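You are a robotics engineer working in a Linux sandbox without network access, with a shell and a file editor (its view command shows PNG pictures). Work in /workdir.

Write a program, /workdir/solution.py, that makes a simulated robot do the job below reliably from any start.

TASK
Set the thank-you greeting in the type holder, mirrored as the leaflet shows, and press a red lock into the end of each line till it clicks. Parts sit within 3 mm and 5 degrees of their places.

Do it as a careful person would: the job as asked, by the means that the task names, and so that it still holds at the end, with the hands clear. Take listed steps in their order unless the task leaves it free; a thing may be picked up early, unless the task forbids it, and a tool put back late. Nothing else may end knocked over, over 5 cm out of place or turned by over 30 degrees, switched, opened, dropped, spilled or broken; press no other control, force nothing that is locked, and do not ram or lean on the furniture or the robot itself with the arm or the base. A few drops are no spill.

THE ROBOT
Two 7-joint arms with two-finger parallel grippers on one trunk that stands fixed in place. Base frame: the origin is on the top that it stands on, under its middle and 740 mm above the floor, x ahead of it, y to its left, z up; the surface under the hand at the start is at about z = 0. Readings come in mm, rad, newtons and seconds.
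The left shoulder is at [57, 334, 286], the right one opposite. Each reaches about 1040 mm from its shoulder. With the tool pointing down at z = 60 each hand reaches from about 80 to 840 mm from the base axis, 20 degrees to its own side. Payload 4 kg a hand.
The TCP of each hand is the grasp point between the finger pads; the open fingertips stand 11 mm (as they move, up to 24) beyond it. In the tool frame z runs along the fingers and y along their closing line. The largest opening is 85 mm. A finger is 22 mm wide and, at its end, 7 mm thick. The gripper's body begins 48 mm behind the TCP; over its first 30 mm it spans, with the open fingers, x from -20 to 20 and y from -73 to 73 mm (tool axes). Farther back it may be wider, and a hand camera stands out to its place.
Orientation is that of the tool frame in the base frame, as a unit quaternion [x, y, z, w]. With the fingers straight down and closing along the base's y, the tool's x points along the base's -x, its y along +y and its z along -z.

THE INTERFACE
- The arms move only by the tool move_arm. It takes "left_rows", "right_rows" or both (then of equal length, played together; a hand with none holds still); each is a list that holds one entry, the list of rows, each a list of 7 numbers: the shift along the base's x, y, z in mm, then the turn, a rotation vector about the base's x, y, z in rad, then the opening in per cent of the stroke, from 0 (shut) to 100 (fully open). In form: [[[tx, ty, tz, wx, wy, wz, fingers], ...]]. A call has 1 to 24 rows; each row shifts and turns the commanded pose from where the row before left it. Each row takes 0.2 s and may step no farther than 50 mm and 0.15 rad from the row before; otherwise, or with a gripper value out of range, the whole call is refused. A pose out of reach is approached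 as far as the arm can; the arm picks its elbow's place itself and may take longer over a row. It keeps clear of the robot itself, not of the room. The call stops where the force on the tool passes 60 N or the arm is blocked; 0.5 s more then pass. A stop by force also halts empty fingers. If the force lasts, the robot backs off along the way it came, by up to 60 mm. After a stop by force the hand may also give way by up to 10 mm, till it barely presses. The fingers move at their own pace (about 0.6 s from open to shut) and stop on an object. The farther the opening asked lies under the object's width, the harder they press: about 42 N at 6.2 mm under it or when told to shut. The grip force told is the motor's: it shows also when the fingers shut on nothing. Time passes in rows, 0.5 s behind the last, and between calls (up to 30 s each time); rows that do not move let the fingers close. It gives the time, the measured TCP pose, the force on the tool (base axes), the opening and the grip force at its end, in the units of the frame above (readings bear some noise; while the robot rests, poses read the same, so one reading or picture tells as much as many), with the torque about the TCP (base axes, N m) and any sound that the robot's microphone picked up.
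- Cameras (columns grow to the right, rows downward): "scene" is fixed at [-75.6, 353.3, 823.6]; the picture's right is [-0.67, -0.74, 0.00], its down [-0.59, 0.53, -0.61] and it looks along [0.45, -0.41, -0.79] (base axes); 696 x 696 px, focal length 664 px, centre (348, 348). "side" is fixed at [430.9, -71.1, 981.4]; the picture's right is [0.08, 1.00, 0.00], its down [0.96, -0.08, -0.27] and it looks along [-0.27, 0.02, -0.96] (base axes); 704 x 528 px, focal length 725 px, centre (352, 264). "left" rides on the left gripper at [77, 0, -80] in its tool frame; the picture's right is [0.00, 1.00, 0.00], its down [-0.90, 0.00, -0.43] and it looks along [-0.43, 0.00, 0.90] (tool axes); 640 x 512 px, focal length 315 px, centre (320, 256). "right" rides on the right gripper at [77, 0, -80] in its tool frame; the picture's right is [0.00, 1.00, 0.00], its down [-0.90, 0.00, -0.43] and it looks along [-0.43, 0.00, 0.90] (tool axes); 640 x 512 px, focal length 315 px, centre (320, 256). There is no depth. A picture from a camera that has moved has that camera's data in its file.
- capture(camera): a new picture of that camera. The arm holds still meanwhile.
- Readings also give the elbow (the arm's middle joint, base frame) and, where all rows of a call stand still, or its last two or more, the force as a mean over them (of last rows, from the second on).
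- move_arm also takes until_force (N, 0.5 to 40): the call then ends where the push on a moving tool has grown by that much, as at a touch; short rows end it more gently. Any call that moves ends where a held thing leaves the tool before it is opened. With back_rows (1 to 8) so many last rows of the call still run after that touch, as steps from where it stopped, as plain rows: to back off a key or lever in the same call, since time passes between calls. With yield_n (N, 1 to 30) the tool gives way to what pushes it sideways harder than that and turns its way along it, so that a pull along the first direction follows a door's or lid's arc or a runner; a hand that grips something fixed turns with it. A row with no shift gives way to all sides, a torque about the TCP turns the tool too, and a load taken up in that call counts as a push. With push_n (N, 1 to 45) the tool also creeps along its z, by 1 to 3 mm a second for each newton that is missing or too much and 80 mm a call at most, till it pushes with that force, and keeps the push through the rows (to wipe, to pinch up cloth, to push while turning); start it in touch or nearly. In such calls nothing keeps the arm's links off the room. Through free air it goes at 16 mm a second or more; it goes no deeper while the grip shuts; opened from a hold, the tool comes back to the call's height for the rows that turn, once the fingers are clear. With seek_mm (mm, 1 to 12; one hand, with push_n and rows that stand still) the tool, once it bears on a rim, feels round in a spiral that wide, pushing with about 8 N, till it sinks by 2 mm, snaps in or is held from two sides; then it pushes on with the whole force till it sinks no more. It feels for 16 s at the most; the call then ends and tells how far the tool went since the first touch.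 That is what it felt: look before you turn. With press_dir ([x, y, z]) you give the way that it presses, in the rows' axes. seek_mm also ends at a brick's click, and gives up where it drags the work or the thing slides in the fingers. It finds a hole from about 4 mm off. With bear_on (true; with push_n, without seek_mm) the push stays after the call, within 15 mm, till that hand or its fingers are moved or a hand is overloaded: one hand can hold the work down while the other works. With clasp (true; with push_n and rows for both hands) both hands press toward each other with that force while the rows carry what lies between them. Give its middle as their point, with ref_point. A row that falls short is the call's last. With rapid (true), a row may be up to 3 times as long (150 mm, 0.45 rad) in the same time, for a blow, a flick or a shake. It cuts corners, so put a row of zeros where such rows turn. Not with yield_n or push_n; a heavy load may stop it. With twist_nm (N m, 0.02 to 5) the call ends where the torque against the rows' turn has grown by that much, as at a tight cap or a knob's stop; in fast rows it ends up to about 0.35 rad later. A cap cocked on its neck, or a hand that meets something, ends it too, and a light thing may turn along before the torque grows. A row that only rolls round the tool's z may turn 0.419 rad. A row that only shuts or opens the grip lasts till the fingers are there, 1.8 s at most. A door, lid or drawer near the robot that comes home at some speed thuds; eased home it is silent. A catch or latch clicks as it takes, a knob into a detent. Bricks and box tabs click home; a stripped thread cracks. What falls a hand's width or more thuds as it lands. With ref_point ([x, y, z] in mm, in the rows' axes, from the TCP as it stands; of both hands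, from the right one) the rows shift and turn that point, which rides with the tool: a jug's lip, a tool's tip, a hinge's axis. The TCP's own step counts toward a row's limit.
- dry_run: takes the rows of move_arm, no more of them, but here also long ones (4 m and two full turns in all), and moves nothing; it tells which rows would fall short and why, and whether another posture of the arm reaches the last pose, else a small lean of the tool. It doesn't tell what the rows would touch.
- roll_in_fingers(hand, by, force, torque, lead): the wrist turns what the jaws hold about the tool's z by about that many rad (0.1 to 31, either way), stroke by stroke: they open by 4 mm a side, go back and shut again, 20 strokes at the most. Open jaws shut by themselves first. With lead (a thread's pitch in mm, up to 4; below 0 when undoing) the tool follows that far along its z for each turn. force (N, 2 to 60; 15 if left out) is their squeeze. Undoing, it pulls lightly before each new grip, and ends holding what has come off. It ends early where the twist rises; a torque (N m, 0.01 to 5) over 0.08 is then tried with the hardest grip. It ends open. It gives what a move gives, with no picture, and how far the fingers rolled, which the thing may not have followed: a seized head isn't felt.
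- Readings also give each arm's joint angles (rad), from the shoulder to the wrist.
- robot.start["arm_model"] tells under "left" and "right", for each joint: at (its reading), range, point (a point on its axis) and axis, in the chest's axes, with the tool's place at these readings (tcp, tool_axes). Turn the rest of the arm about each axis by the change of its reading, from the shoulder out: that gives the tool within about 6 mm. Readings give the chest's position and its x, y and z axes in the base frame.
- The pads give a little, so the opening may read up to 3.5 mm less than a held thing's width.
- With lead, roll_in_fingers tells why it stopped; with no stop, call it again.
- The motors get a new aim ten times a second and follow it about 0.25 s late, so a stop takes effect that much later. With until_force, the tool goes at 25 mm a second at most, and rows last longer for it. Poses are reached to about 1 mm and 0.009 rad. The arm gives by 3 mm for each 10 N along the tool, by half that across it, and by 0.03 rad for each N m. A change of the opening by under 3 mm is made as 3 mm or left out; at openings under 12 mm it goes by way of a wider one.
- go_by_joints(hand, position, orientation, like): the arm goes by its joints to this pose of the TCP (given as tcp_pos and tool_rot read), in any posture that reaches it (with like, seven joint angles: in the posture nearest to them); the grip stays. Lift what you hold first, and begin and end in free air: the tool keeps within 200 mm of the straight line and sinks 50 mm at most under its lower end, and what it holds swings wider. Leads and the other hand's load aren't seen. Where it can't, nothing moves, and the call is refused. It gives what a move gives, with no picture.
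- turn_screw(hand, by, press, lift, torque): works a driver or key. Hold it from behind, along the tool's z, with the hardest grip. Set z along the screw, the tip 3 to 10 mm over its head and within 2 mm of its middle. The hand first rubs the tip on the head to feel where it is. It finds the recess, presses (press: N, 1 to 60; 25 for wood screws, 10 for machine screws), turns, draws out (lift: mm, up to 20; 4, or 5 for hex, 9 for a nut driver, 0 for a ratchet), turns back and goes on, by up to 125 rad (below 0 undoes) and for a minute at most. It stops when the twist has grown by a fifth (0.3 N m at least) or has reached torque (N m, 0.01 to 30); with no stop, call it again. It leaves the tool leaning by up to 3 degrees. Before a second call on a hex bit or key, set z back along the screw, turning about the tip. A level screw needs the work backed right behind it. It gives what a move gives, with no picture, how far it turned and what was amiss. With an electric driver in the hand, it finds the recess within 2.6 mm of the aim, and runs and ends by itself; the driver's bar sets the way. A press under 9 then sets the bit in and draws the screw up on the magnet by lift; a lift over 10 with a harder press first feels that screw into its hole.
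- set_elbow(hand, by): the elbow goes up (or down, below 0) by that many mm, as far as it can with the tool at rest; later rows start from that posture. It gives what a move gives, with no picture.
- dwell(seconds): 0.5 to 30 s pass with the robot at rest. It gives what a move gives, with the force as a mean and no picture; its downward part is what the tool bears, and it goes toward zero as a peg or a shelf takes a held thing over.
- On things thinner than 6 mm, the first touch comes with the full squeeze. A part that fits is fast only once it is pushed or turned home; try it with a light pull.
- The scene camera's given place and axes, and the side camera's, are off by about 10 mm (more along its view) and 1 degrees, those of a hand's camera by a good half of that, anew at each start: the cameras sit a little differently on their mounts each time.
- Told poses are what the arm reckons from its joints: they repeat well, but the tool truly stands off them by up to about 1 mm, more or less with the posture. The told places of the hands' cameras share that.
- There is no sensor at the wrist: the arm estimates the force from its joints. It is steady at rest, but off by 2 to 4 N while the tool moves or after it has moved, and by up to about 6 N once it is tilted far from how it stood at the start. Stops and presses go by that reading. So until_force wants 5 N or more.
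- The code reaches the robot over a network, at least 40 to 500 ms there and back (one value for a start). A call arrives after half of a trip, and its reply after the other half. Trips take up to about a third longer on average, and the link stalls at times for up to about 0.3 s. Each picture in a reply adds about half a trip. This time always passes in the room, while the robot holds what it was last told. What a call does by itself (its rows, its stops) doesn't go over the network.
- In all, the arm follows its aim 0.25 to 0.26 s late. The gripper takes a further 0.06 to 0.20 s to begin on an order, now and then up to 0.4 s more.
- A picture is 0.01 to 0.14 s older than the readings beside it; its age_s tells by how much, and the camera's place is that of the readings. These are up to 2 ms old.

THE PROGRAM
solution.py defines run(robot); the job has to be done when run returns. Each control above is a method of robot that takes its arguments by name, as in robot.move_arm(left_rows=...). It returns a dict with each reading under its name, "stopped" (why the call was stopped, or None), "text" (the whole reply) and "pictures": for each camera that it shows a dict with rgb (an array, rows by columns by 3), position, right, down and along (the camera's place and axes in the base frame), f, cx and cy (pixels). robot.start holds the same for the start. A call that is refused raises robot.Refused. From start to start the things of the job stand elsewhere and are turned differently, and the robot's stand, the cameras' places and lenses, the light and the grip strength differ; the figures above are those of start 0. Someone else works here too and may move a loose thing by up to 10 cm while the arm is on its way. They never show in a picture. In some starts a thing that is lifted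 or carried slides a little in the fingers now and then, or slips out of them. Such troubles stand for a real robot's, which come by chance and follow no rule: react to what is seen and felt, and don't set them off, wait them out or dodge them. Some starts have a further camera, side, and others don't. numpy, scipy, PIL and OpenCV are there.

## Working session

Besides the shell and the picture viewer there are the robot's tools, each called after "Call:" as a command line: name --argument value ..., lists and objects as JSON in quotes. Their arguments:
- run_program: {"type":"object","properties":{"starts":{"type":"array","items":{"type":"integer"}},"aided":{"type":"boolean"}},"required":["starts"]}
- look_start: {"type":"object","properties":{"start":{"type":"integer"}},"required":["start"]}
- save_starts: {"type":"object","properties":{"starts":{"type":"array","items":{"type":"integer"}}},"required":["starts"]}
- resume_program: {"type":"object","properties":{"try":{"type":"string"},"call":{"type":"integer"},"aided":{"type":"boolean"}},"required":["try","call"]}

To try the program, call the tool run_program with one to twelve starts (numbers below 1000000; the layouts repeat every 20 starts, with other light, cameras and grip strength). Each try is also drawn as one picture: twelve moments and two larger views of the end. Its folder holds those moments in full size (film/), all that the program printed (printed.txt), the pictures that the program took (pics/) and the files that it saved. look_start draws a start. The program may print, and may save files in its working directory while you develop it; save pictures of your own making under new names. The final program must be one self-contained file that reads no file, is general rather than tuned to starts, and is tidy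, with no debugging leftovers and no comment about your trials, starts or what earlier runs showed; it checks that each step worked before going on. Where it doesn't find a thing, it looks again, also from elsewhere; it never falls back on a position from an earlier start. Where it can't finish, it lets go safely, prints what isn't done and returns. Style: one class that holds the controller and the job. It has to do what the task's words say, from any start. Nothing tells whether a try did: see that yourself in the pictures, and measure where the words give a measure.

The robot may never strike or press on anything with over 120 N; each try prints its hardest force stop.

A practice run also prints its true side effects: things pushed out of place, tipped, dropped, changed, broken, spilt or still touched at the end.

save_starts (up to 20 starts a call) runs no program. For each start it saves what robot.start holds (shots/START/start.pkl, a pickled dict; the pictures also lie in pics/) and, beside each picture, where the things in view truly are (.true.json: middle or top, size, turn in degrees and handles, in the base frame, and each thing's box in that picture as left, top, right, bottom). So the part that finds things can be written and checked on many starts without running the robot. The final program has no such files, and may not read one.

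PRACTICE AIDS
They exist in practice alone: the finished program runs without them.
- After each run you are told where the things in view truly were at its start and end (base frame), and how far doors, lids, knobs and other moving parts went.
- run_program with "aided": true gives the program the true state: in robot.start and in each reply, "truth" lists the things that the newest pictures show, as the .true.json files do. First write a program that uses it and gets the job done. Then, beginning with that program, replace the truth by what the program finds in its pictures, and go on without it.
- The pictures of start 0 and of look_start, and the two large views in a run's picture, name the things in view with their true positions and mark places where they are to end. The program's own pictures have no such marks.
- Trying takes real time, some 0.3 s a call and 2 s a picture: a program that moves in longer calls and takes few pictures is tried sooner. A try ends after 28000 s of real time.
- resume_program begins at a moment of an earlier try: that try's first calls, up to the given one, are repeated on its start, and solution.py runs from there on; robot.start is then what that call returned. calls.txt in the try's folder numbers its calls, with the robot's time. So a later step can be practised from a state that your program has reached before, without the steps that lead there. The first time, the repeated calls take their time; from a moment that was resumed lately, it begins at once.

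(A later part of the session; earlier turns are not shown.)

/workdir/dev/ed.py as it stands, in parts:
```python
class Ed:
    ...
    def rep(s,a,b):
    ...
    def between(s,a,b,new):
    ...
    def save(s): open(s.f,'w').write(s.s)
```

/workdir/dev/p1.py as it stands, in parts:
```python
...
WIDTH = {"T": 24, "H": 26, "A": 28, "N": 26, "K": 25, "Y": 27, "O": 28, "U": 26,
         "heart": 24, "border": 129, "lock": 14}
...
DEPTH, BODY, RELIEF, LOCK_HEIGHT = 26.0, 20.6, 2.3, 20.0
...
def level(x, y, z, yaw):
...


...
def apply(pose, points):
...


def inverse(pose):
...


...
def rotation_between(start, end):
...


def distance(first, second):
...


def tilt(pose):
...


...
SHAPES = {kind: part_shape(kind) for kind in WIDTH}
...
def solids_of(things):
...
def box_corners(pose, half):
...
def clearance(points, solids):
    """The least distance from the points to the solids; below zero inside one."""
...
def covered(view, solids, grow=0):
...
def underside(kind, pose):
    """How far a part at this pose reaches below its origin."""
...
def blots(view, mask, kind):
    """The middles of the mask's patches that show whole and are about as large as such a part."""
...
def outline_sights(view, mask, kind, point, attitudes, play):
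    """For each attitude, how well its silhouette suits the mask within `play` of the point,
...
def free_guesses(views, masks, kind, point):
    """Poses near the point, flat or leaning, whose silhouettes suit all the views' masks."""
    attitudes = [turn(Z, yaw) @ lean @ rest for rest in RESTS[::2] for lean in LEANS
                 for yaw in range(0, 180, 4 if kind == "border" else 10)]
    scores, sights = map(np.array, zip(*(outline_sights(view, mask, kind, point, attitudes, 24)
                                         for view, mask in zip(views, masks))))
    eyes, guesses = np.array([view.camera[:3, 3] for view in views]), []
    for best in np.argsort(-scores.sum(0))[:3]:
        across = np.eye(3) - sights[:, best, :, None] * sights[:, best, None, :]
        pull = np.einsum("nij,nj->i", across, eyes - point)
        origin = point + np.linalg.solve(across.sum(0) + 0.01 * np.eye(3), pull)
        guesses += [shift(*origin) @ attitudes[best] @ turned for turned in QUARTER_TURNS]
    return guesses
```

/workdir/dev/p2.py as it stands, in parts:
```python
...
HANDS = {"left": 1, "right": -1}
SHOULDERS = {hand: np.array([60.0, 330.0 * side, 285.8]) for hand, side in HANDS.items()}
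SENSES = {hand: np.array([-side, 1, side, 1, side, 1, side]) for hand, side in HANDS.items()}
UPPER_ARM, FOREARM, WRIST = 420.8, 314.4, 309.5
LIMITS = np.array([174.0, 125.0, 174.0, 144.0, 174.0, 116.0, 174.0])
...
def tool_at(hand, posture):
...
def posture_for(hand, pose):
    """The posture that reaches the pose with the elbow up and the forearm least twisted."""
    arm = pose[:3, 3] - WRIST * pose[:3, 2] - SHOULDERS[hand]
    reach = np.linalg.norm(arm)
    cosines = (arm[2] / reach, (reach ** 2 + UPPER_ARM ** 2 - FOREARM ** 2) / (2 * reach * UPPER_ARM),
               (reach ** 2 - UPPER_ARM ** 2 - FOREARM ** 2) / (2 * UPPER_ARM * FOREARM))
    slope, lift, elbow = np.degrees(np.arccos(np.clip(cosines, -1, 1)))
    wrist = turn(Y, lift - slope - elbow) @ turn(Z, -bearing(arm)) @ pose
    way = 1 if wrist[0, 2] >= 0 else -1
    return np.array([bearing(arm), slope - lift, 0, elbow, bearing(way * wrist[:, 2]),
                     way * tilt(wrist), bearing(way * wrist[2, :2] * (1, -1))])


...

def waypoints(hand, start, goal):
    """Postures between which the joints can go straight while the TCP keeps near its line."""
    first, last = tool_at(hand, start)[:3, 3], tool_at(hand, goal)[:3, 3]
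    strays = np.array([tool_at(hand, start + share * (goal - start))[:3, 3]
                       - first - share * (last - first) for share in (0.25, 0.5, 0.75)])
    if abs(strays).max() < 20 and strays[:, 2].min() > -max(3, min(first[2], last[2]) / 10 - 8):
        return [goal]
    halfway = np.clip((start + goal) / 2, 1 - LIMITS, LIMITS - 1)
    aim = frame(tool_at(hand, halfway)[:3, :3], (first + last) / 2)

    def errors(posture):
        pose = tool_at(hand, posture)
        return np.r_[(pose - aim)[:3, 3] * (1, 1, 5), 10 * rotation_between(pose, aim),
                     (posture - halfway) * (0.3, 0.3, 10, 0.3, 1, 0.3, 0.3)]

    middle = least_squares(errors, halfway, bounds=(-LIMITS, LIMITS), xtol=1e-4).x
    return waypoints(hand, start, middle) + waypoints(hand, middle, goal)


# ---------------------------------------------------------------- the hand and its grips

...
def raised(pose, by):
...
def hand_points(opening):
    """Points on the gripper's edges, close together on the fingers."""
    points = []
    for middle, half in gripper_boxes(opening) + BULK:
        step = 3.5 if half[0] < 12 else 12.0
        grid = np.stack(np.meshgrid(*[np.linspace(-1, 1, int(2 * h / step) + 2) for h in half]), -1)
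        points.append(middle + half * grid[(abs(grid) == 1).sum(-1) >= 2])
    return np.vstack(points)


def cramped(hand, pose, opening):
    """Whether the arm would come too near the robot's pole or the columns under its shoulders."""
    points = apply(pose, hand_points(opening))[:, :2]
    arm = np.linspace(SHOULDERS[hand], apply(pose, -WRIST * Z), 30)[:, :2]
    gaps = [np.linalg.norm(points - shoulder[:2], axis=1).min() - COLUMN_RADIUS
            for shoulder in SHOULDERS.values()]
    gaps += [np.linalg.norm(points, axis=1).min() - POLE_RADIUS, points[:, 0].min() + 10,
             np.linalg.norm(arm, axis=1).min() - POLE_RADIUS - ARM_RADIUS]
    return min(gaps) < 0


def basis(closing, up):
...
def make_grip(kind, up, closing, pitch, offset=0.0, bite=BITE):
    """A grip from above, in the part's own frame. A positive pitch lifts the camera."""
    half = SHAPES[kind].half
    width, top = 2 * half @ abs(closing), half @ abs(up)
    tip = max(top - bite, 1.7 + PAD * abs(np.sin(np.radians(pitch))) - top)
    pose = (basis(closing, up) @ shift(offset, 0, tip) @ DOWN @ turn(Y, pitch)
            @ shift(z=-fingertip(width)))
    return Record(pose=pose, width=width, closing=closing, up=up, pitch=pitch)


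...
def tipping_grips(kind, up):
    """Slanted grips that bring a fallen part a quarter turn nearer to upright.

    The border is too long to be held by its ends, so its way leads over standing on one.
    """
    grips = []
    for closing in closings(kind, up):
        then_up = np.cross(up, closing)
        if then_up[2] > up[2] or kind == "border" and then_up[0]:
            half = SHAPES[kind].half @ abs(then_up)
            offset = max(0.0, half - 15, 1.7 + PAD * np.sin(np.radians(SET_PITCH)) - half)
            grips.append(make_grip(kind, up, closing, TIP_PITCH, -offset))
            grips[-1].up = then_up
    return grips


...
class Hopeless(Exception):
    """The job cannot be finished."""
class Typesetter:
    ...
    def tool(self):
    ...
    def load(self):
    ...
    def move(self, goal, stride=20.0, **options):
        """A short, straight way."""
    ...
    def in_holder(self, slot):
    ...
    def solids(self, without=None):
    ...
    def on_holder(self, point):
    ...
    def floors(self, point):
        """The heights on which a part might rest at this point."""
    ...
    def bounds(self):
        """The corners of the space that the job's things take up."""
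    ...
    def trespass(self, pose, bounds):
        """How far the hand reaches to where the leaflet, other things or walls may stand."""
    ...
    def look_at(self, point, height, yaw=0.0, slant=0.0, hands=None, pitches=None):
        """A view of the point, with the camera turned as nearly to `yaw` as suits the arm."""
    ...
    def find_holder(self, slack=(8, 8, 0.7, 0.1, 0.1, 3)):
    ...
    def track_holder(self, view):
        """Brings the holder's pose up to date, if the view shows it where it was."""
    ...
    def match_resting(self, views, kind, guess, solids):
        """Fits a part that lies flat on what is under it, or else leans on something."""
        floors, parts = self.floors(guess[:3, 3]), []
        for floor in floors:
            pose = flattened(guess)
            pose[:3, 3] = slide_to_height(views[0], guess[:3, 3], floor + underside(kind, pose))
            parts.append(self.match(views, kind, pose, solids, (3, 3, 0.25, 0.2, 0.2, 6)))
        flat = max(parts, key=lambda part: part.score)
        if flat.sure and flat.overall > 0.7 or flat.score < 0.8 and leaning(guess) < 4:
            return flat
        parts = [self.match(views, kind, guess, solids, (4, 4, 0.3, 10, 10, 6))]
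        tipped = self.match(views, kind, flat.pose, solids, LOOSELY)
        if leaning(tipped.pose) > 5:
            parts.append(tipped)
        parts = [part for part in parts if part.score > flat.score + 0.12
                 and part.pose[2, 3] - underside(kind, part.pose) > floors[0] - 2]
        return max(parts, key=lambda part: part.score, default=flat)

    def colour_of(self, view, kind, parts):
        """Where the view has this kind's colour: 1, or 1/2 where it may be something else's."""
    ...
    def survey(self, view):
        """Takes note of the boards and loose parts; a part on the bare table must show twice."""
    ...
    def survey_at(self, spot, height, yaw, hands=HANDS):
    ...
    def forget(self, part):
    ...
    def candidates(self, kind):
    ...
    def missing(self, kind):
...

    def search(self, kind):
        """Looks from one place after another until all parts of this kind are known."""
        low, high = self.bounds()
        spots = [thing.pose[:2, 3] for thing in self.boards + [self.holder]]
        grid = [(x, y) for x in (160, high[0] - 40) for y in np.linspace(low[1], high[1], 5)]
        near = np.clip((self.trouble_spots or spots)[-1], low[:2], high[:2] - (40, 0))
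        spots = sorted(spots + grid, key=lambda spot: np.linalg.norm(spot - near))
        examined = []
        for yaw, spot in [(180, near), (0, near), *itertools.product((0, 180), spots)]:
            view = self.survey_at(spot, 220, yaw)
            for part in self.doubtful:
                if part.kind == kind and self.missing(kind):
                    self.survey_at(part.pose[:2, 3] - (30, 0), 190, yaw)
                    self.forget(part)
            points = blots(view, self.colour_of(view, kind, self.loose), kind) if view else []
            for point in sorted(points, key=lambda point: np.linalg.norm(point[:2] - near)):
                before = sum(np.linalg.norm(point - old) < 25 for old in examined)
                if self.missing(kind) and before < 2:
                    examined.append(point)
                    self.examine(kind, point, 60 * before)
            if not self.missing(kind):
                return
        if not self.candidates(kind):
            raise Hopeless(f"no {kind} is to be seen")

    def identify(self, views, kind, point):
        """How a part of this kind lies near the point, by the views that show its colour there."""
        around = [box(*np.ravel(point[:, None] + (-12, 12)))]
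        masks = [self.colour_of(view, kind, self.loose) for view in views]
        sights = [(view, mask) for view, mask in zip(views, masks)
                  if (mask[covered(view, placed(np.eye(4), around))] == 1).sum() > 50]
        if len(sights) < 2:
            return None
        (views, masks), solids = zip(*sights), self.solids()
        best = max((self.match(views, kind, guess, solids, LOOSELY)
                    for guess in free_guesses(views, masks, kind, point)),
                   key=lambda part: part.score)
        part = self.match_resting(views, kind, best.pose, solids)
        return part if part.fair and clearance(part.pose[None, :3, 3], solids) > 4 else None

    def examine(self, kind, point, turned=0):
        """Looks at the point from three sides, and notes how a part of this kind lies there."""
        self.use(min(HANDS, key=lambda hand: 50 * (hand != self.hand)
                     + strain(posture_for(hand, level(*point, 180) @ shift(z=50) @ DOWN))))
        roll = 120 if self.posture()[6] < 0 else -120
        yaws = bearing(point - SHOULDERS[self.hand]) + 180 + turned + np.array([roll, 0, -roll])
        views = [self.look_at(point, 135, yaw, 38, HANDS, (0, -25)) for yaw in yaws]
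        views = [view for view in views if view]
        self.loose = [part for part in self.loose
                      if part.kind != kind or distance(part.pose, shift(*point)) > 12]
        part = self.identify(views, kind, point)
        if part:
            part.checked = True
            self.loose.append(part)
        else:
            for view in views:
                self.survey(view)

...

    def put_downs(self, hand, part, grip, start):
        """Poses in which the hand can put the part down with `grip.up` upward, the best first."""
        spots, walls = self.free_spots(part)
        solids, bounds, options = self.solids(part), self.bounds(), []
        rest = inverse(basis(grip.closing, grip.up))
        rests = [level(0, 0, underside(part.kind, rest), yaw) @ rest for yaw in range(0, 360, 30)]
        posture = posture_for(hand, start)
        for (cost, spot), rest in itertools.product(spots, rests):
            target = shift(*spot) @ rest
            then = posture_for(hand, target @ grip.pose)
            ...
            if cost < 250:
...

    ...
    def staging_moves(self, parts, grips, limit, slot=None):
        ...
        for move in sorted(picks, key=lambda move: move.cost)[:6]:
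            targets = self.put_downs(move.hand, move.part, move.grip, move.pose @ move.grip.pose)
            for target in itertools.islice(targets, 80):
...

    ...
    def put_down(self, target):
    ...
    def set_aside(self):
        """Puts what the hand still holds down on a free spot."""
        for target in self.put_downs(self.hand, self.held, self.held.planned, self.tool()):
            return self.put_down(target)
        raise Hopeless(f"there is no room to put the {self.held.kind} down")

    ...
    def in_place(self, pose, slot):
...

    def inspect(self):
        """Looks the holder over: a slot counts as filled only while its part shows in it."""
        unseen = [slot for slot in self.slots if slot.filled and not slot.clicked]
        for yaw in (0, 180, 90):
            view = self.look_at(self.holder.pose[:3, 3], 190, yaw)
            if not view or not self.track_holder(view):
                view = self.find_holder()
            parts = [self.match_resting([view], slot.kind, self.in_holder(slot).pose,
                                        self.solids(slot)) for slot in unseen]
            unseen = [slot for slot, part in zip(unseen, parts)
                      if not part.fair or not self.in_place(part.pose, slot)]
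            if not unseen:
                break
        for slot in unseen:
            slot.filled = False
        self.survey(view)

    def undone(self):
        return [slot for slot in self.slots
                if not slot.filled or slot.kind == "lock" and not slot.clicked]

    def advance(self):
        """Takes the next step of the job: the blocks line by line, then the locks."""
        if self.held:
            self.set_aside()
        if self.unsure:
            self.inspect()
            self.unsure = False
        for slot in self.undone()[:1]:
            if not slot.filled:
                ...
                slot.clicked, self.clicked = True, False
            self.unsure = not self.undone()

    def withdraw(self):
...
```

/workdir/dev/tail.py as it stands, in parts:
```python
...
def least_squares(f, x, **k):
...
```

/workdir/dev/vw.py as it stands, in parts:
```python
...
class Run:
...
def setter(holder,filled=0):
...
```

```bash
cd /workdir/dev; cat > t12.py <<'E'
from vw import *
import glob,pickle,os
trips=[]
if os.path.exists('trips.pkl'): trips=pickle.load(open('trips.pkl','rb'))
else:
  for run in ['12.1','12.2','12.3','12.4','14.5','14.6','14.7','15.5','15.8','15.9','15.10']:
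    R=Run(run); L=R.L; i=1
    things=[Record(kind='board',pose=level(float(x),float(y),0,float(a))) for x,y,a in re.findall(r'board\((\S+) (\S+) \S+ y(\S+)',R.notes)[:2]]
    x,y,a=re.findall(r'calibrated.*\((\S+) (\S+) \S+ y(\S+)',R.notes)[0]; things.append(Record(kind='holder',pose=level(float(x),float(y),0,float(a))))
    c=np.vstack([box_corners(*s) for s in solids_of(things)]); b=(c.min(0),c.max(0))
    while i<len(L):
        if L[i][0]=='go_by_joints':
            j=i
            while j+1<len(L) and L[j+1][0]=='go_by_joints' and L[j+1][1]['hand']==L[i][1]['hand']: j+=1
            h=L[i][1]['hand']; r=[l[2] for l in L[:i] if isinstance(l[2],dict) and h+'_tcp_pos' in l[2]][-1]
            if i>45: trips.append((run,i,h,np.degrees(r[h+'_joint angles'])*SENSES[h],np.degrees(L[j][1]['like'])*SENSES[h],b))
            i=j
        i+=1
    del R,L
  pickle.dump(trips,open('trips.pkl','wb'))
t=setter((0,0,0,0))
def waypoints2(hand, start, goal):
    def ends(posture): return apply(tool_at(hand, posture), [(0, 0, 0), (0, 0, -WRIST)])
    first, last = ends(start), ends(goal)
    strays = np.array([ends(start + share * (goal - start)) - first - share * (last - first) for share in (0.25, 0.5, 0.75)])
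    if abs(strays[:,0]).max() < 20 and abs(strays[:,1,:2]).max()<30 and strays[:, 0, 2].min() > -max(3, min(first[0,2], last[0,2]) / 10 - 8):
        return [goal]
    halfway = np.clip((start + goal) / 2, 1 - LIMITS, LIMITS - 1)
    def errors(posture):
        return np.r_[np.ravel((ends(posture) - (first + last) / 2) * ((1, 1, 5), (1, 1, 0))), (posture - halfway) * (0.3, 0.3, 10, 0.3, 1, 0.3, 0.3)]
    middle = least_squares(errors, halfway, bounds=(-LIMITS, LIMITS), xtol=1e-4).x
    return waypoints2(hand, start, middle) + waypoints2(hand, middle, goal)
out=[]
for run,i,h,a,b,bd in trips:
    e=max(t.trespass(tool_at(h,p),bd) for p in (a,b)); row=[]
    for f in (waypoints,waypoints2):
        W=[a]+f(h,a,b); S=[q for p0,p1 in zip(W,W[1:]) for q in np.linspace(p0,p1,5)]
        row+=[len(W)-1,max(t.trespass(tool_at(h,q),bd) for q in S)-e,sum(cramped(h,tool_at(h,q),32) for q in S),sum(abs(p1-p0).max() for p0,p1 in zip(W,W[1:])), max(abs(q[3]) for q in S)]
    out.append(row)
    if max(row[1],row[6])>15 or row[7]>row[2] or row[5]>row[0]+3: print(run,i,h,'tilts %.0f %.0f'%(180-tilt(tool_at(h,a)),180-tilt(tool_at(h,b))),'e%.0f'%e,np.round(row).astype(int))
out=np.array(out); print(len(out),out.mean(0),out.max(0))
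E
time python3 t12.py
```

```text
14.5 203 left tilts 0 0 e0 [  1  44   0 146  85   1  44   0 146  85]
14.6 347 left tilts 0 62 e0 [  8   0   0 123 124   6   0   8 123 124]
14.6 565 left tilts 62 35 e0 [  7   0   0 211 142  13   0   0 205 131]
15.5 415 right tilts 13 0 e66 [  1  50   0 328 114   1  50   0 328 114]
15.8 211 left tilts 25 0 e19 [  2  63   0 172  87   2  61   0 172  87]
15.8 215 left tilts 0 30 e20 [  2  17   0 213  93   3  17   0 213  93]
15.8 222 left tilts 30 60 e0 [  6 140   0 129 102   8   0   0 132 102]
15.8 233 left tilts 60 30 e0 [  6 125   0 117 102   9   0   0 130 102]
15.9 70 right tilts 0 0 e4 [  1  29   0 117  83   1  29   0 117  83]
15.10 362 left tilts 0 43 e0 [  5   0   0 127 108   5   0   4 137 108]
15.10 571 right tilts 30 60 e0 [  7  65   6 129 105   9   0   0 139 106]
15.10 583 right tilts 62 0 e0 [  6  45   0 107 105   6   0   0 108 105]
869 [  2.06   0.72   0.11  99.14 112.89   2.09   0.29   0.07  99.34 112.49] [ 10.   140.35   9.   332.72 144.    13.    60.7    8.   332.72 144.  ]
real	0m22.143s
user	0m21.849s
sys	0m0.460s
```

```bash
cd /workdir/dev; python3 - <<'E'
s=open('t12.py').read()
a=s.index('def waypoints2'); b=s.index('out=[]')
s=s[:a]+'''def waypoints2(hand, start, goal):
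    first, *between, last = (tool_at(hand, one) for one in np.linspace(start, goal, 5))
    line = np.linspace(first, last, 5)[1:-1]
    strays = (between - line)[:, :3, 3]
    def swing(pose):
        return max(0, wrist_of(pose)[0] - max(wrist_of(first)[0], wrist_of(last)[0]))
    if (abs(strays).max() < 20 and max(map(swing, between)) < 25
            and strays[:, 2].min() > -max(3, min(first[2, 3], last[2, 3]) / 10 - 8)):
        return [goal]
    halfway = np.clip((start + goal) / 2, 1 - LIMITS, LIMITS - 1)
    def errors(posture):
        pose = tool_at(hand, posture)
        return np.r_[(pose - line[1])[:3, 3] * (1, 1, 5), rotation_between(pose, between[1]),
                     swing(pose), (posture - halfway) * (0.3, 0.3, 10, 0.3, 1, 0.3, 0.3)]
    middle = least_squares(errors, halfway, bounds=(-LIMITS, LIMITS), xtol=1e-4).x
    return waypoints2(hand, start, middle) + waypoints2(hand, middle, goal)
def wrist_of(pose): return apply(pose,-WRIST*Z)
'''+s[b:]
open('t12.py','w').write(s)
E
time python3 t12.py
```

```text
12.4 387 right tilts 30 60 e0 [  9   0   3 157 131   9   0   5 157 131]
14.5 203 left tilts 0 0 e0 [  1  44   0 146  85   1  44   0 146  85]
15.5 415 right tilts 13 0 e66 [  1  50   0 328 114   1  50   0 328 114]
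15.8 211 left tilts 25 0 e19 [  2  63   0 172  87   2  63   0 172  87]
15.8 215 left tilts 0 30 e20 [  2  17   0 213  93   3  17   0 213  93]
15.8 222 left tilts 30 60 e0 [  6 140   0 129 102   6   0   0 129 102]
15.8 233 left tilts 60 30 e0 [  6 125   0 117 102   6   0   0 113 102]
15.9 70 right tilts 0 0 e4 [  1  29   0 117  83   1  29   0 117  83]
15.10 571 right tilts 30 60 e0 [  7  65   6 129 105   6   0   6 129 105]
15.10 583 right tilts 62 0 e0 [  6  45   0 107 105   5   0   0 107 105]
869 [  2.06   0.72   0.11  99.14 112.89   2.04   0.29   0.1   98.25 112.75] [ 10.   140.35   9.   332.72 144.    10.    62.72   9.   332.72 144.  ]
real	0m19.389s
user	0m19.524s
sys	0m0.044s
```

```bash
cd /workdir/dev; cat > t13.py <<'E'
from vw import *
import glob,json
for s in range(20):
    T={}
    for f in glob.glob('/workdir/shots/%d/**/*.true.json'%s,recursive=True):
        d=json.load(open(f)); d=d['things'] if isinstance(d,dict) else d
        for t in d: T[t['name']]=t
    C=[]
    for n,t in T.items():
        if 'board' in n or n=='type holder': C.append(box_corners(level(*t['centre'],t['yaw']),np.array(t['size'])/2))
    hi=np.vstack(C).max(0)
    l=T['type holder leaflet']; c=box_corners(level(*l['centre'],l['yaw']),np.array(l['size'])/2)
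    c=c[c[:,2]<50]; c=c[np.argsort(c[:,0])[:2]]
    print(s,len(C),'high %.0f'%hi[0],'front corners',c[:,:2].round().tolist(),'slack %.0f'%(c[0,0]-hi[0]-20), l['size'], [n for n in T if not any(k in n for k in('block','board','holder','lock','stamp'))])
E
python3 t13.py; ls /workdir/shots/0 /workdir/shots/0/pics
```

```text
0 1 high 334 front corners [[428.0, 144.0], [435.0, -276.0]] slack 74 [420.0, 193.0, 265.0] []
1 1 high 321 front corners [[358.0, -232.0], [380.0, 188.0]] slack 17 [420.0, 193.0, 265.0] []
2 1 high 307 front corners [[394.0, -170.0], [474.0, 243.0]] slack 68 [420.0, 193.0, 265.0] []
3 1 high 244 front corners [[370.0, 106.0], [377.0, -314.0]] slack 105 [420.0, 193.0, 265.0] []
4 1 high 265 front corners [[366.0, 242.0], [402.0, -177.0]] slack 80 [420.0, 193.0, 265.0] []
5 1 high 355 front corners [[393.0, -286.0], [452.0, 130.0]] slack 18 [420.0, 193.0, 265.0] []
6 1 high 342 front corners [[402.0, -395.0], [417.0, 25.0]] slack 40 [420.0, 193.0, 265.0] []
7 1 high 318 front corners [[402.0, 15.0], [403.0, -405.0]] slack 65 [420.0, 193.0, 265.0] []
8 1 high 399 front corners [[436.0, -251.0], [458.0, 169.0]] slack 17 [420.0, 193.0, 265.0] []
9 1 high 274 front corners [[409.0, 51.0], [416.0, -369.0]] slack 115 [420.0, 193.0, 265.0] []
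10 1 high 340 front corners [[448.0, -300.0], [484.0, 119.0]] slack 88 [420.0, 193.0, 265.0] []
11 1 high 348 front corners [[367.0, -285.0], [440.0, 129.0]] slack -0 [420.0, 193.0, 265.0] []
12 1 high 301 front corners [[366.0, -284.0], [432.0, 131.0]] slack 45 [420.0, 193.0, 265.0] []
13 1 high 334 front corners [[394.0, 242.0], [488.0, -167.0]] slack 40 [420.0, 193.0, 265.0] []
14 1 high 348 front corners [[459.0, -322.0], [466.0, 98.0]] slack 91 [420.0, 193.0, 265.0] []
15 1 high 356 front corners [[385.0, 169.0], [392.0, -251.0]] slack 9 [420.0, 193.0, 265.0] []
16 1 high 299 front corners [[436.0, 131.0], [487.0, -286.0]] slack 117 [420.0, 193.0, 265.0] []
17 1 high 264 front corners [[360.0, -196.0], [426.0, 219.0]] slack 76 [420.0, 193.0, 265.0] []
18 1 high 289 front corners [[354.0, -337.0], [420.0, 78.0]] slack 44 [420.0, 193.0, 265.0] []
19 1 high 293 front corners [[381.0, -246.0], [403.0, 174.0]] slack 68 [420.0, 193.0, 265.0] []
/workdir/shots/0:
pics
start.pkl

/workdir/shots/0/pics:
000_left.json
000_left.png
000_left.true.json
000_right.json
000_right.png
000_right.true.json
000_scene.json
000_scene.png
000_scene.true.json
000_side.json
000_side.png
000_side.true.json
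```

```bash
cd /workdir/dev; cp p1.py p1_015.bak; cp p2.py p2_015.bak; cat ed.py; cat exreg.py; python3 - <<'E'
from ed import Ed
e=Ed('p2.py')
e.between('def waypoints(hand, start, goal):','# ---------------------------------------------------------------- the hand and its grips','''def wrist_of(pose):
    return apply(pose, -WRIST * Z)


def waypoints(hand, start, goal):
    """Postures between which the joints can go straight, while the TCP keeps near its line
    and the wrist does not swing out ahead, where the leaflet stands."""
    first, *between, last = (tool_at(hand, posture) for posture in np.linspace(start, goal, 5))
    line = np.linspace(first, last, 5)[1:-1]
    strays = (between - line)[:, :3, 3]

    def swing(pose):
        return max(0, wrist_of(pose)[0] - max(wrist_of(first)[0], wrist_of(last)[0]))

    if (abs(strays).max() < 20 and max(map(swing, between)) < 25
            and strays[:, 2].min() > -max(3, min(first[2, 3], last[2, 3]) / 10 - 8)):
        return [goal]
    halfway = np.clip((start + goal) / 2, 1 - LIMITS, LIMITS - 1)

    def errors(posture):
        pose = tool_at(hand, posture)
        return np.r_[(pose - line[1])[:3, 3] * (1, 1, 5), rotation_between(pose, between[1]),
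                     swing(pose), (posture - halfway) * (0.3, 0.3, 10, 0.3, 1, 0.3, 0.3)]

    middle = least_squares(errors, halfway, bounds=(-LIMITS, LIMITS), xtol=1e-4).x
    return waypoints(hand, start, middle) + waypoints(hand, middle, goal)


''')
e.rep('arm = pose[:3, 3] - WRIST * pose[:3, 2] - SHOULDERS[hand]','arm = wrist_of(pose) - SHOULDERS[hand]')
e.rep('np.linspace(SHOULDERS[hand], apply(pose, -WRIST * Z), 30)','np.linspace(SHOULDERS[hand], wrist_of(pose), 30)')
e.rep('''"""Points on the gripper's edges, close together on the fingers."""''','''"""Points on the gripper's surface, close together on the fingers."""''')
e.rep('grid[(abs(grid) == 1).sum(-1) >= 2]','grid[(abs(grid) == 1).any(-1)]')
e.save()
E
grep -n "def between" -A8 ed.py; sed -n 40,75p p2.py
```

```text
class Ed:
    def __init__(s,f): s.f='/workdir/dev/'+f; s.s=open(s.f).read()
    def rep(s,a,b):
        assert s.s.count(a)==1,(s.s.count(a),a); s.s=s.s.replace(a,b)
    def between(s,a,b,new):
        assert s.s.count(a)==1,(s.s.count(a),a); i=s.s.index(a); j=s.s.index(b,i); s.s=s.s[:i]+new+s.s[j:]
    def save(s): open(s.f,'w').write(s.s)
"""Replays the examinations of earlier runs offline."""
from vw import *
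for name in sys.argv[1:]:
    R=Run(name); lines=R.notes.split('\n'); holder=None; filled=0; boards=[]
    for j,l in enumerate(lines):
        m=re.search(r'holder\((\S+) (\S+) \S+ y(\S+)',l) or re.search(r'calibrated .*\((\S+) (\S+) \S+ y(\S+)',l)
        if m: holder=[float(x) for x in m.groups()]
        m=re.search(r'board\((\S+) (\S+) \S+ y(\S+)',l)
        if m: boards.append(Record(kind='board',pose=level(float(m[1]),float(m[2]),0,float(m[3]))))
        m=re.search(r"inspect (\[.*\])",l)
        if m: filled=len(eval(m[1]))
        m=re.match(r'\[(\d+) .*examine (\w+) \[(.*)\]',l)
        if m:
            i0=int(m[1]); kind=m[2]; point=np.array(m[3].split(),float)
            end=next((x for x in lines[j:] if '=>' in x and x[0]=='['),None)
            if not end: continue
            i1=int(end[1:].split()[0])
            t=setter((holder[0],holder[1],0,holder[2]),max(filled,11 if kind=='lock' else 0)); t.boards=boards[:2]
            views=[R.view(c) for c in R.caps if i0<c<=i1]
            t0=time.time(); p=t.identify(views,kind,point)
            tr=''
            for c in range(i1,0,-1):
                T=R.L[c][2].get('truth') if isinstance(R.L[c][2],dict) else None
                if T:
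                    T=T['things'] if isinstance(T,dict) else T; q=min(T,key=lambda q:np.linalg.norm(q['centre']-point)); tr='%s %s t%s %s'%(q['name'],q['centre'],q.get('tilt'),q.get('foot_top_z')); break
            print(name,i0,kind,point,'NEW',F(p) if p else None,'OLD',end.split('=>')[1].split('|')[0].strip(),tr,'%.0fs'%(time.time()-t0),flush=True)
5:    def between(s,a,b,new):
6-        assert s.s.count(a)==1,(s.s.count(a),a); i=s.s.index(a); j=s.s.index(b,i); s.s=s.s[:i]+new+s.s[j:]
7-    def save(s): open(s.f,'w').write(s.s)
        return np.inf
    return 4 * max(0, elbow - 139, (40 - elbow) / 3) + 3 * max(0, 10 - bend) + max(0, roll - 145)


def effort(start, goal):
    return 0.1 * abs(goal - start).max()


def wrist_of(pose):
    return apply(pose, -WRIST * Z)


def waypoints(hand, start, goal):
    """Postures between which the joints can go straight, while the TCP keeps near its line
    and the wrist does not swing out ahead, where the leaflet stands."""
    first, *between, last = (tool_at(hand, posture) for posture in np.linspace(start, goal, 5))
    line = np.linspace(first, last, 5)[1:-1]
    strays = (between - line)[:, :3, 3]

    def swing(pose):
        return max(0, wrist_of(pose)[0] - max(wrist_of(first)[0], wrist_of(last)[0]))

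    if (abs(strays).max() < 20 and max(map(swing, between)) < 25
            and strays[:, 2].min() > -max(3, min(first[2, 3], last[2, 3]) / 10 - 8)):
        return [goal]
    halfway = np.clip((start + goal) / 2, 1 - LIMITS, LIMITS - 1)

    def errors(posture):
        pose = tool_at(hand, posture)
        return np.r_[(pose - line[1])[:3, 3] * (1, 1, 5), rotation_between(pose, between[1]),
                     swing(pose), (posture - halfway) * (0.3, 0.3, 10, 0.3, 1, 0.3, 0.3)]

    middle = least_squares(errors, halfway, bounds=(-LIMITS, LIMITS), xtol=1e-4).x
    return waypoints(hand, start, middle) + waypoints(hand, middle, goal)
```

```bash
cd /workdir/dev; python3 - <<'E'
from ed import Ed
e=Ed('p1.py')
e.rep('''    scores, sights = map(np.array, zip(*(outline_sights(view, mask, kind, point, attitudes, 24)
                                         for view, mask in zip(views, masks))))''','''    play = max(24, 0.4 * WIDTH[kind])
    scores, sights = map(np.array, zip(*(outline_sights(view, mask, kind, point, attitudes, play)
                                         for view, mask in zip(views, masks))))''')
e.save()
e=Ed('p2.py')
e.rep('''                 and part.pose[2, 3] - underside(kind, part.pose) > floors[0] - 2]''','''                 and part.pose[2, 3] - underside(kind, part.pose) > floors[0] - 2
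                 and clearance(apply(part.pose, SHAPES[kind].points), solids) < 5]''')
e.between('    def search(self, kind):','    def identify(','''    def search(self, kind):
        """Looks from one place after another until all parts of this kind are known."""
        low, high = self.bounds()
        spots = [thing.pose[:2, 3] for thing in self.boards + [self.holder]]
        grid = [(x, y) for x in (160, high[0] - 40) for y in np.linspace(low[1], high[1], 5)]
        near = np.clip((self.trouble_spots or spots)[-1], low[:2], high[:2] - (40, 0))
        spots = sorted(spots + grid, key=lambda spot: np.linalg.norm(spot - near))
        noticed = []
        for yaw, spot in [(180, near), (0, near), *itertools.product((0, 180), spots)]:
            view = self.survey_at(spot, 220, yaw)
            for part in self.doubtful:
                if part.kind == kind and self.missing(kind):
                    self.survey_at(part.pose[:2, 3] - (30, 0), 190, yaw)
                    self.forget(part)
            points = blots(view, self.colour_of(view, kind, self.loose), kind) if view else []
            for point in sorted(points, key=lambda point: np.linalg.norm(point[:2] - near)):
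                # The leaflet's pictures seem to move from view to view, and parts do not.
                before = sum(np.linalg.norm(point - old) < 18 for old in noticed)
                before -= int(point[0] > high[0])
                noticed.append(point)
                if self.missing(kind) and before in (0, 1):
                    self.examine(kind, point, 60 * before)
            if not self.missing(kind):
                return
        if not self.candidates(kind):
            raise Hopeless(f"no {kind} is to be seen")

''')
e.rep('''        if len(sights) < 2:
            return None
''','''        if not any(distance(view.camera, sights[0][0].camera) > 50 for view, _ in sights):
            return None
''')
e.between('    def inspect(self):','    def undone(','''    def inspect(self):
        """Looks the holder over: a slot stays filled if its part shows in it or is covered."""
        unseen = [slot for slot in self.slots if slot.filled and not slot.clicked]
        for yaw in (0, 180, 90):
            view = self.look_at(self.holder.pose[:3, 3], 190, yaw)
            if not view or not self.track_holder(view):
                view = self.find_holder()
            parts = [self.match_resting([view], slot.kind, self.in_holder(slot).pose,
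                                        self.solids(slot)) for slot in unseen]
            unseen = [slot for slot, part in zip(unseen, parts)
                      if not part.fair or not self.in_place(part.pose, slot)]
            if not unseen:
                break
        self.survey(view)
        for slot in self.undone()[:1]:
            if self.missing(slot.kind):
                self.search(slot.kind)
        on_top = solids_of(part for part in self.loose if self.on_holder(part.pose[:3, 3]))
        for slot in unseen:
            face = raised(self.in_holder(slot).pose, BODY)[None, :3, 3]
            slot.filled = bool(on_top) and clearance(face, on_top) < 15
        self.unsure = bool(unseen)

''')
e.rep('''            self.inspect()
            self.unsure = False
''','''            self.inspect()
''')
e.rep('''            self.unsure = not self.undone()
''','''            self.unsure |= not self.undone()
''')
e.save()
E
grep -n "unsure" p2.py
```

```text
217:        self.clicked = self.unsure = False
895:                self.unsure = True
929:        self.unsure = bool(unseen)
939:        if self.unsure:
948:            self.unsure |= not self.undone()
961:                if self.undone() or self.unsure:
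```

```bash
cd /workdir/dev; python3 - <<'E'
from ed import Ed
e=Ed('p2.py')
e.rep('closing=closing, up=up, pitch=pitch)','closing=closing, up=up, then_up=up, pitch=pitch)')
e.rep('grips[-1].up = then_up','grips[-1].then_up = then_up')
e.rep('''    def put_downs(self, hand, part, grip, start):
        """Poses in which the hand can put the part down with `grip.up` upward, the best first."""''','''    def put_downs(self, hand, part, grip, up, start):
        """Poses in which the hand can put the part down with this side up, the best first."""''')
e.rep('rest = inverse(basis(grip.closing, grip.up))','rest = inverse(basis(grip.closing, up))')
e.rep('''self.put_downs(move.hand, move.part, move.grip, move.pose @ move.grip.pose)''','''self.put_downs(move.hand, move.part, move.grip, move.grip.then_up,
                                     move.pose @ move.grip.pose)''')
e.rep('''        for target in self.put_downs(self.hand, self.held, self.held.planned, self.tool()):
            return self.put_down(target)
''','''        grip = self.held.planned
        for up in (grip.then_up, grip.up):
            for target in self.put_downs(self.hand, self.held, grip, up, self.tool()):
                return self.put_down(target)
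''')
e.save()
E
cat plansim.py; (time python3 exreg.py 15.8 15.5 15.9 15.10) 2>&1 | cut -c1-230
```

```text
import sys,os; sys.path[:0]=['/workdir/dev','/workdir']; os.chdir('/workdir')
from vw import *
from tl import truth
def kind_of(n):
    return 'lock' if 'lock' in n.split() else 'border' if 'border' in n else 'heart' if 'heart' in n else n.split()[1].upper() if n.startswith('letter') else None
def world(s,rng):
    T=truth(s); h=[t for t in T if t['name']=='type holder'][0]
    t=setter((*h['centre'][:2],0,h['yaw'])); groups={True:[],False:[]}
    for p in T:
        k=kind_of(p['name'])
        if not k: continue
        rest=np.eye(4) if p['tilt']<30 else turn(Y,rng.choice([-90,90])) if p['foot_top_z'][1]-p['foot_top_z'][0]<22 else turn(X,rng.choice([-90,90]))
        pose=level(*p['centre'][:2],p['foot_top_z'][0]+underside(k,rest),p['yaw'])@rest
        t.loose.append(Record(kind=k,pose=pose,checked=True))
        if p['foot_top_z'][0]>3: groups[p['centre'][1]>h['centre'][1]].append((t.loose[-1],p['yaw']))
    for g in groups.values():
        ys=[y for _,y in g if abs(y+90)<25]; yaw=max(set(ys),key=ys.count) if ys else -90
        pts=apply(turn(Z,-yaw),np.vstack([apply(p.pose,SHAPES[p.kind].corners) for p,_ in g])); c=apply(turn(Z,yaw),(pts.min(0)+pts.max(0))/2)
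        t.boards.append(Record(kind='board',pose=level(c[0],c[1],0,yaw)))
    return t,[x for x in T if 'leaflet' in x['name']]
def simulate(t,verbose=False):
    out=[]
    for slot in t.slots:
        for n in range(8):
            try: m=t.plan(slot)
            except Hopeless as e: out.append('HOPELESS %s %s'%(slot.kind,[P(p.pose) for p in t.candidates(slot.kind)])); return out
            t.hand=m.hand; t.forget(m.part)
            out.append('%s%s%s%s'%(m.part.kind,m.hand[0],'' if m.slot else '*',' %d/%d'%(m.cost,m.grip.pitch) if m.cost>90 or m.grip.pitch else '')+(P(m.pose)+P(m.target) if verbose else ''))
            if m.slot: slot.filled=True; break
            t.loose.append(Record(kind=m.part.kind,pose=m.target,checked=True)); t.misses.append(m.target@m.grip.pose)
        else: out.append('LOOP'); return out
        if slot.kind=='lock':
            top=t.in_holder(slot).pose@shift(-5.5,0,LOCK_HEIGHT/2+fingertip(0))
            c=min(t.cost_of(h,top@turn(Z,a)@DOWN,t.bounds(),0) for h in HANDS for a in(0,180))
            if c>30: out.append('PRESS %.0f'%c)
    return out
if __name__=='__main__':
  for s in range(20):
    t0=time.time(); t,_=world(s,np.random.default_rng(s)); print(s,', '.join(simulate(t)),'%.0fs'%(time.time()-t0))
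15.8 66 T [334. 175.  18.] NEW T(333.1 174.8 18.8 y-128.5 t180.0) s0.75 o0.75 l0.70 OLD T(333.1 174.8 18.8 y51.5 t180.0) s0.73 o0.75 l0.70 letter t block [333.0, 175.0, 18.0] t180 [6.0, 29.0] 3s
15.8 205 H [422. -90.  18.] NEW H(423.1 -88.7 12.9 y-73.9 t180.0) s0.83 o0.84 l0.70 OLD H(423.1 -88.7 12.9 y106.1 t180.0) s0.82 o0.84 l0.70 letter y block [332.0, -151.0, 18.0] t0 [6.0, 29.0] 4s
15.8 306 A [325. -48.  18.] NEW A(322.8 -47.7 24.6 y175.3 t90.1) s0.59 o0.69 l0.66 OLD A(322.8 -47.7 24.6 y175.3 t90.0) s0.59 o0.69 l0.66 letter a block [325.0, -47.0, 24.0] t90 [6.0, 43.0] 4s
15.8 525 border [265. -95.  18.] NEW None OLD None wavy border stamp [281.0, -123.0, 22.0] t177 [7.0, 37.0] 10s
15.8 532 border [ 302. -156.   18.] NEW border(280.3 -123.4 23.1 y-57.2 t177.2) s0.91 o0.90 l0.70 OLD None wavy border stamp [281.0, -123.0, 22.0] t177 [7.0, 37.0] 9s
15.8 541 border [265. -95.  18.] NEW None OLD None wavy border stamp [281.0, -123.0, 22.0] t177 [7.0, 37.0] 10s
15.8 548 border [ 303. -156.   18.] NEW border(280.3 -123.2 23.2 y-57.1 t177.0) s0.74 o0.85 l0.70 OLD None wavy border stamp [281.0, -123.0, 22.0] t177 [7.0, 37.0] 10s
15.8 561 border [ 460. -174.   18.] NEW None OLD None letter k block [354.0, -54.0, 18.0] t0 [6.0, 29.0] 0s
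15.8 567 border [ 500. -173.   18.] NEW None OLD None type holder leaflet [543.0, -46.0, 133.0] t0 [0.0, 265.0] 0s
15.8 571 border [486. -34.  18.] NEW None OLD border(488.5 -24.6 24.2 y-96.8 t138.1) s0.51 o0.65 l0.64 type holder leaflet [543.0, -46.0, 133.0] t0 [0.0, 265.0] 0s
15.5 97 A [463. -82.  18.] NEW None OLD A(448.1 -90.5 35.5 y-101.9 t123.4) s0.53 o0.88 l0.66 type holder leaflet [518.0, -91.0, 133.0] t0 [0.0, 265.0] 0s
15.5 117 A [ 425. -237.   18.] NEW None OLD None letter y block [317.0, -212.0, 18.0] t0 [6.0, 29.0] 0s
15.5 140 A [ 293. -289.   18.] NEW None OLD None second type board [285.0, -280.0, 5.0] t0 [0.0, 10.0] 3s
15.5 147 A [ 427. -206.   18.] NEW None OLD None letter y block [317.0, -212.0, 18.0] t0 [6.0, 29.0] 0s
15.5 155 A [ 343. -290.   18.] NEW A(342.0 -288.8 19.8 y-111.6 t90.1) s0.68 o0.67 l0.64 OLD A(342.0 -288.8 19.8 y-111.6 t90.1) s0.68 o0.67 l0.64 letter a block [342.0, -288.0, 20.0] t90 [6.0, 35.0] 3s
15.5 276 heart [295.  31.  18.] NEW heart(295.3 31.7 12.6 y8.3 t90.2) s0.64 o0.68 l0.68 OLD heart(295.3 31.7 12.7 y8.2 t90.1) s0.64 o0.68 l0.68 heart type block [296.0, 31.0, 13.0] t90 [0.0, 26.0] 3s
15.5 337 T [186. -99.  18.] NEW None OLD T(192.6 -101.1 16.7 y168.8 t0.0) s0.65 o0.75 l0.85 letter t block [193.0, -101.0, 18.0] t0 [6.0, 29.0] 0s
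15.5 348 H [ 440. -179.   18.] NEW None OLD None letter k block [296.0, -122.0, 18.0] t0 [6.0, 29.0] 0s
15.5 354 H [460. -93.  18.] NEW None OLD H(471.3 -98.5 14.9 y75.1 t95.4) s0.50 o0.60 l0.60 type holder leaflet [519.0, -90.0, 133.0] t0 [0.0, 265.0] 0s
15.5 374 H [ 490. -175.   18.] NEW None OLD None type holder leaflet [569.0, -85.0, 133.0] t0 [0.0, 265.0] 0s
15.5 374 H [512. -73.  18.] NEW None OLD None type holder leaflet [569.0, -85.0, 133.0] t0 [0.0, 265.0] 0s
15.5 376 H [512. -77.  18.] NEW None OLD None type holder leaflet [569.0, -85.0, 133.0] t0 [0.0, 265.0] 0s
15.5 380 H [ 516. -244.   18.] NEW None OLD None letter k block [296.0, -122.0, 18.0] t0 [6.0, 29.0] 0s
15.5 392 H [ 486. -242.   18.] NEW None OLD None second type board [285.0, -280.0, 5.0] t0 [0.0, 10.0] 0s
15.5 398 H [ 214. -116.   18.] NEW None OLD None letter h block [217.0, -106.0, 18.0] t0 [6.0, 29.0] 0s
15.5 414 H [ 482. -243.   18.] NEW None OLD None second type board [285.0, -280.0, 5.0] t0 [0.0, 10.0] 0s
15.5 442 H [222. -94.  18.] NEW None OLD None letter h block [217.0, -106.0, 18.0] t0 [6.0, 29.0] 2s
15.5 459 H [ 515. -218.   18.] NEW None OLD None second type board [285.0, -280.0, 5.0] t0 [0.0, 10.0] 0s
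15.9 67 T [303. 173.  18.] NEW None OLD None letter t block [306.0, 172.0, 21.0] t106 [5.0, 37.0] 3s
15.9 76 T [303. 172.  18.] NEW T(307.0 171.6 20.9 y83.9 t105.1) s0.62 o0.60 l0.59 OLD T(307.0 171.6 20.8 y84.0 t105.4) s0.63 o0.60 l0.59 letter t block [306.0, 172.0, 21.0] t106 [5.0, 37.0] 3s
15.9 190 A [196.  -5.  18.] NEW A(193.9 2.0 23.5 y5.1 t130.1) s0.67 o0.78 l0.70 OLD A(193.9 2.0 23.5 y5.2 t130.1) s0.68 o0.79 l0.70 letter a block [193.0, 3.0, 23.0] t130 [5.0, 42.0] 3s
15.9 418 Y [ 269. -209.   18.] NEW Y(267.8 -209.2 18.4 y3.5 t179.9) s0.89 o0.88 l0.70 OLD Y(267.8 -209.2 18.4 y-176.5 t179.9) s0.89 o0.88 l0.70 letter y block [267.0, -208.0, 18.0] t180 [6.0, 29.0] 4s
15.10 240 U [463.  89.  18.] NEW None OLD U(464.4 88.5 12.7 y157.9 t89.9) s0.53 o0.68 l0.68 letter u block [463.0, 89.0, 13.0] t90 [0.0, 26.0] 0s
15.10 280 U [298. 177.  18.] NEW U(299.4 177.7 19.2 y0.7 t90.1) s0.67 o0.76 l0.74 OLD U(299.4 177.7 19.2 y0.7 t90.1) s0.67 o0.76 l0.74 letter u block [299.0, 177.0, 19.0] t90 [6.0, 32.0] 4s
15.10 418 lock [218. 210.  13.] NEW lock(218.6 210.5 13.1 y-3.4 t90.0) s0.76 o0.74 l1.00 OLD lock(218.6 210.5 13.1 y-3.4 t90.0) s0.76 o0.74 l1.00 line lock [219.0, 210.0, 13.0] t90 [6.0, 20.0] 3s
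15.10 433 lock [136.  89.   7.] NEW lock(136.1 89.3 7.1 y174.5 t90.0) s0.77 o0.77 l1.00 OLD lock(136.1 89.3 7.0 y174.5 t90.0) s0.77 o0.77 l1.00 line lock [136.0, 89.0, 7.0] t90 [0.0, 14.0] 3s
15.10 439 lock [315.  76.  13.] NEW lock(315.5 76.4 13.1 y-93.0 t90.0) s0.79 o0.79 l0.98 OLD lock(315.5 76.4 13.1 y-93.0 t90.0) s0.78 o0.79 l0.98 line lock [316.0, 76.0, 13.0] t90 [6.0, 20.0] 3s
15.10 601 lock [220.  90.  19.] NEW lock(219.3 89.6 19.0 y-16.6 t90.1) s0.72 o0.74 l1.00 OLD lock(219.3 89.6 19.0 y-16.6 t90.1) s0.72 o0.74 l1.00 line lock [219.0, 90.0, 19.0] t90 [6.0, 32.0] 3s

real	1m35.161s
user	1m33.793s
sys	0m1.536s
```

```bash
cd /workdir/dev; python3 - <<'E'
from ed import Ed
e=Ed('p2.py')
e.rep('''        if not any(distance(view.camera, sights[0][0].camera) > 50 for view, _ in sights):
''','''        if len(sights) < 2:
''')
e.rep('''        views = [self.look_at(point, 135, yaw, 38, HANDS, (0, -25)) for yaw in yaws]
        views = [view for view in views if view]
''','''        views = []
        for yaw, aside in zip(yaws, (0, 55, -55)):
            view = self.look_at(point, 135, yaw, 38, HANDS, (0, -25))
            if view and any(distance(view.camera, old.camera) < 40 for old in views):
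                view = self.look_at(point + aside * Y, 135, yaw, 38, HANDS, (0, -25))
            views += [view] if view else []
''')
e.save()
E
(python3 exreg.py 15.8 15.10 14.6 > /tmp/a.txt &  python3 exreg.py 15.5 14.5 14.7 > /tmp/b.txt; wait); cat /tmp/a.txt /tmp/b.txt | awk '{n=$0; sub(/.*NEW /,"",n); sub(/ OLD.*/,"",n); o=$0; sub(/.*OLD /,"",o); if ((n=="None") != (substr(o,1,4)=="None") || $0 ~ /\[ ?4[0-9][0-9]\./ && n!="None") print}' | cut -c1-230
```

```text
15.8 205 H [422. -90.  18.] NEW H(423.1 -88.7 12.9 y-73.9 t180.0) s0.83 o0.84 l0.70 OLD H(423.1 -88.7 12.9 y106.1 t180.0) s0.82 o0.84 l0.70 letter y block [332.0, -151.0, 18.0] t0 [6.0, 29.0] 3s
15.8 532 border [ 302. -156.   18.] NEW border(280.3 -123.4 23.1 y-57.2 t177.2) s0.91 o0.90 l0.70 OLD None wavy border stamp [281.0, -123.0, 22.0] t177 [7.0, 37.0] 9s
15.8 548 border [ 303. -156.   18.] NEW border(280.3 -123.2 23.2 y-57.1 t177.0) s0.74 o0.85 l0.70 OLD None wavy border stamp [281.0, -123.0, 22.0] t177 [7.0, 37.0] 9s
15.8 571 border [486. -34.  18.] NEW None OLD border(488.5 -24.6 24.2 y-96.8 t138.1) s0.51 o0.65 l0.64 type holder leaflet [543.0, -46.0, 133.0] t0 [0.0, 265.0] 11s
15.10 240 U [463.  89.  18.] NEW U(464.5 88.5 12.7 y-112.2 t89.9) s0.52 o0.68 l0.68 OLD U(464.4 88.5 12.7 y157.9 t89.9) s0.53 o0.68 l0.68 letter u block [463.0, 89.0, 13.0] t90 [0.0, 26.0] 4s
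15.5 97 A [463. -82.  18.] NEW None OLD A(448.1 -90.5 35.5 y-101.9 t123.4) s0.53 o0.88 l0.66 type holder leaflet [518.0, -91.0, 133.0] t0 [0.0, 265.0] 2s
15.5 337 T [186. -99.  18.] NEW None OLD T(192.6 -101.1 16.7 y168.8 t0.0) s0.65 o0.75 l0.85 letter t block [193.0, -101.0, 18.0] t0 [6.0, 29.0] 0s
15.5 354 H [460. -93.  18.] NEW None OLD H(471.3 -98.5 14.9 y75.1 t95.4) s0.50 o0.60 l0.60 type holder leaflet [519.0, -90.0, 133.0] t0 [0.0, 265.0] 3s
14.5 424 O [342. 288.  18.] NEW None OLD  line lock [324.0, 198.0, 13.0] t90 [6.0, 20.0] 4s
14.7 426 O [287. 259.  18.] NEW None OLD  heart type block [260.0, 196.0, 18.0] t90 [6.0, 30.0] 4s
14.7 442 O [258. 266.  18.] NEW None OLD  heart type block [260.0, 196.0, 18.0] t90 [6.0, 30.0] 4s
```

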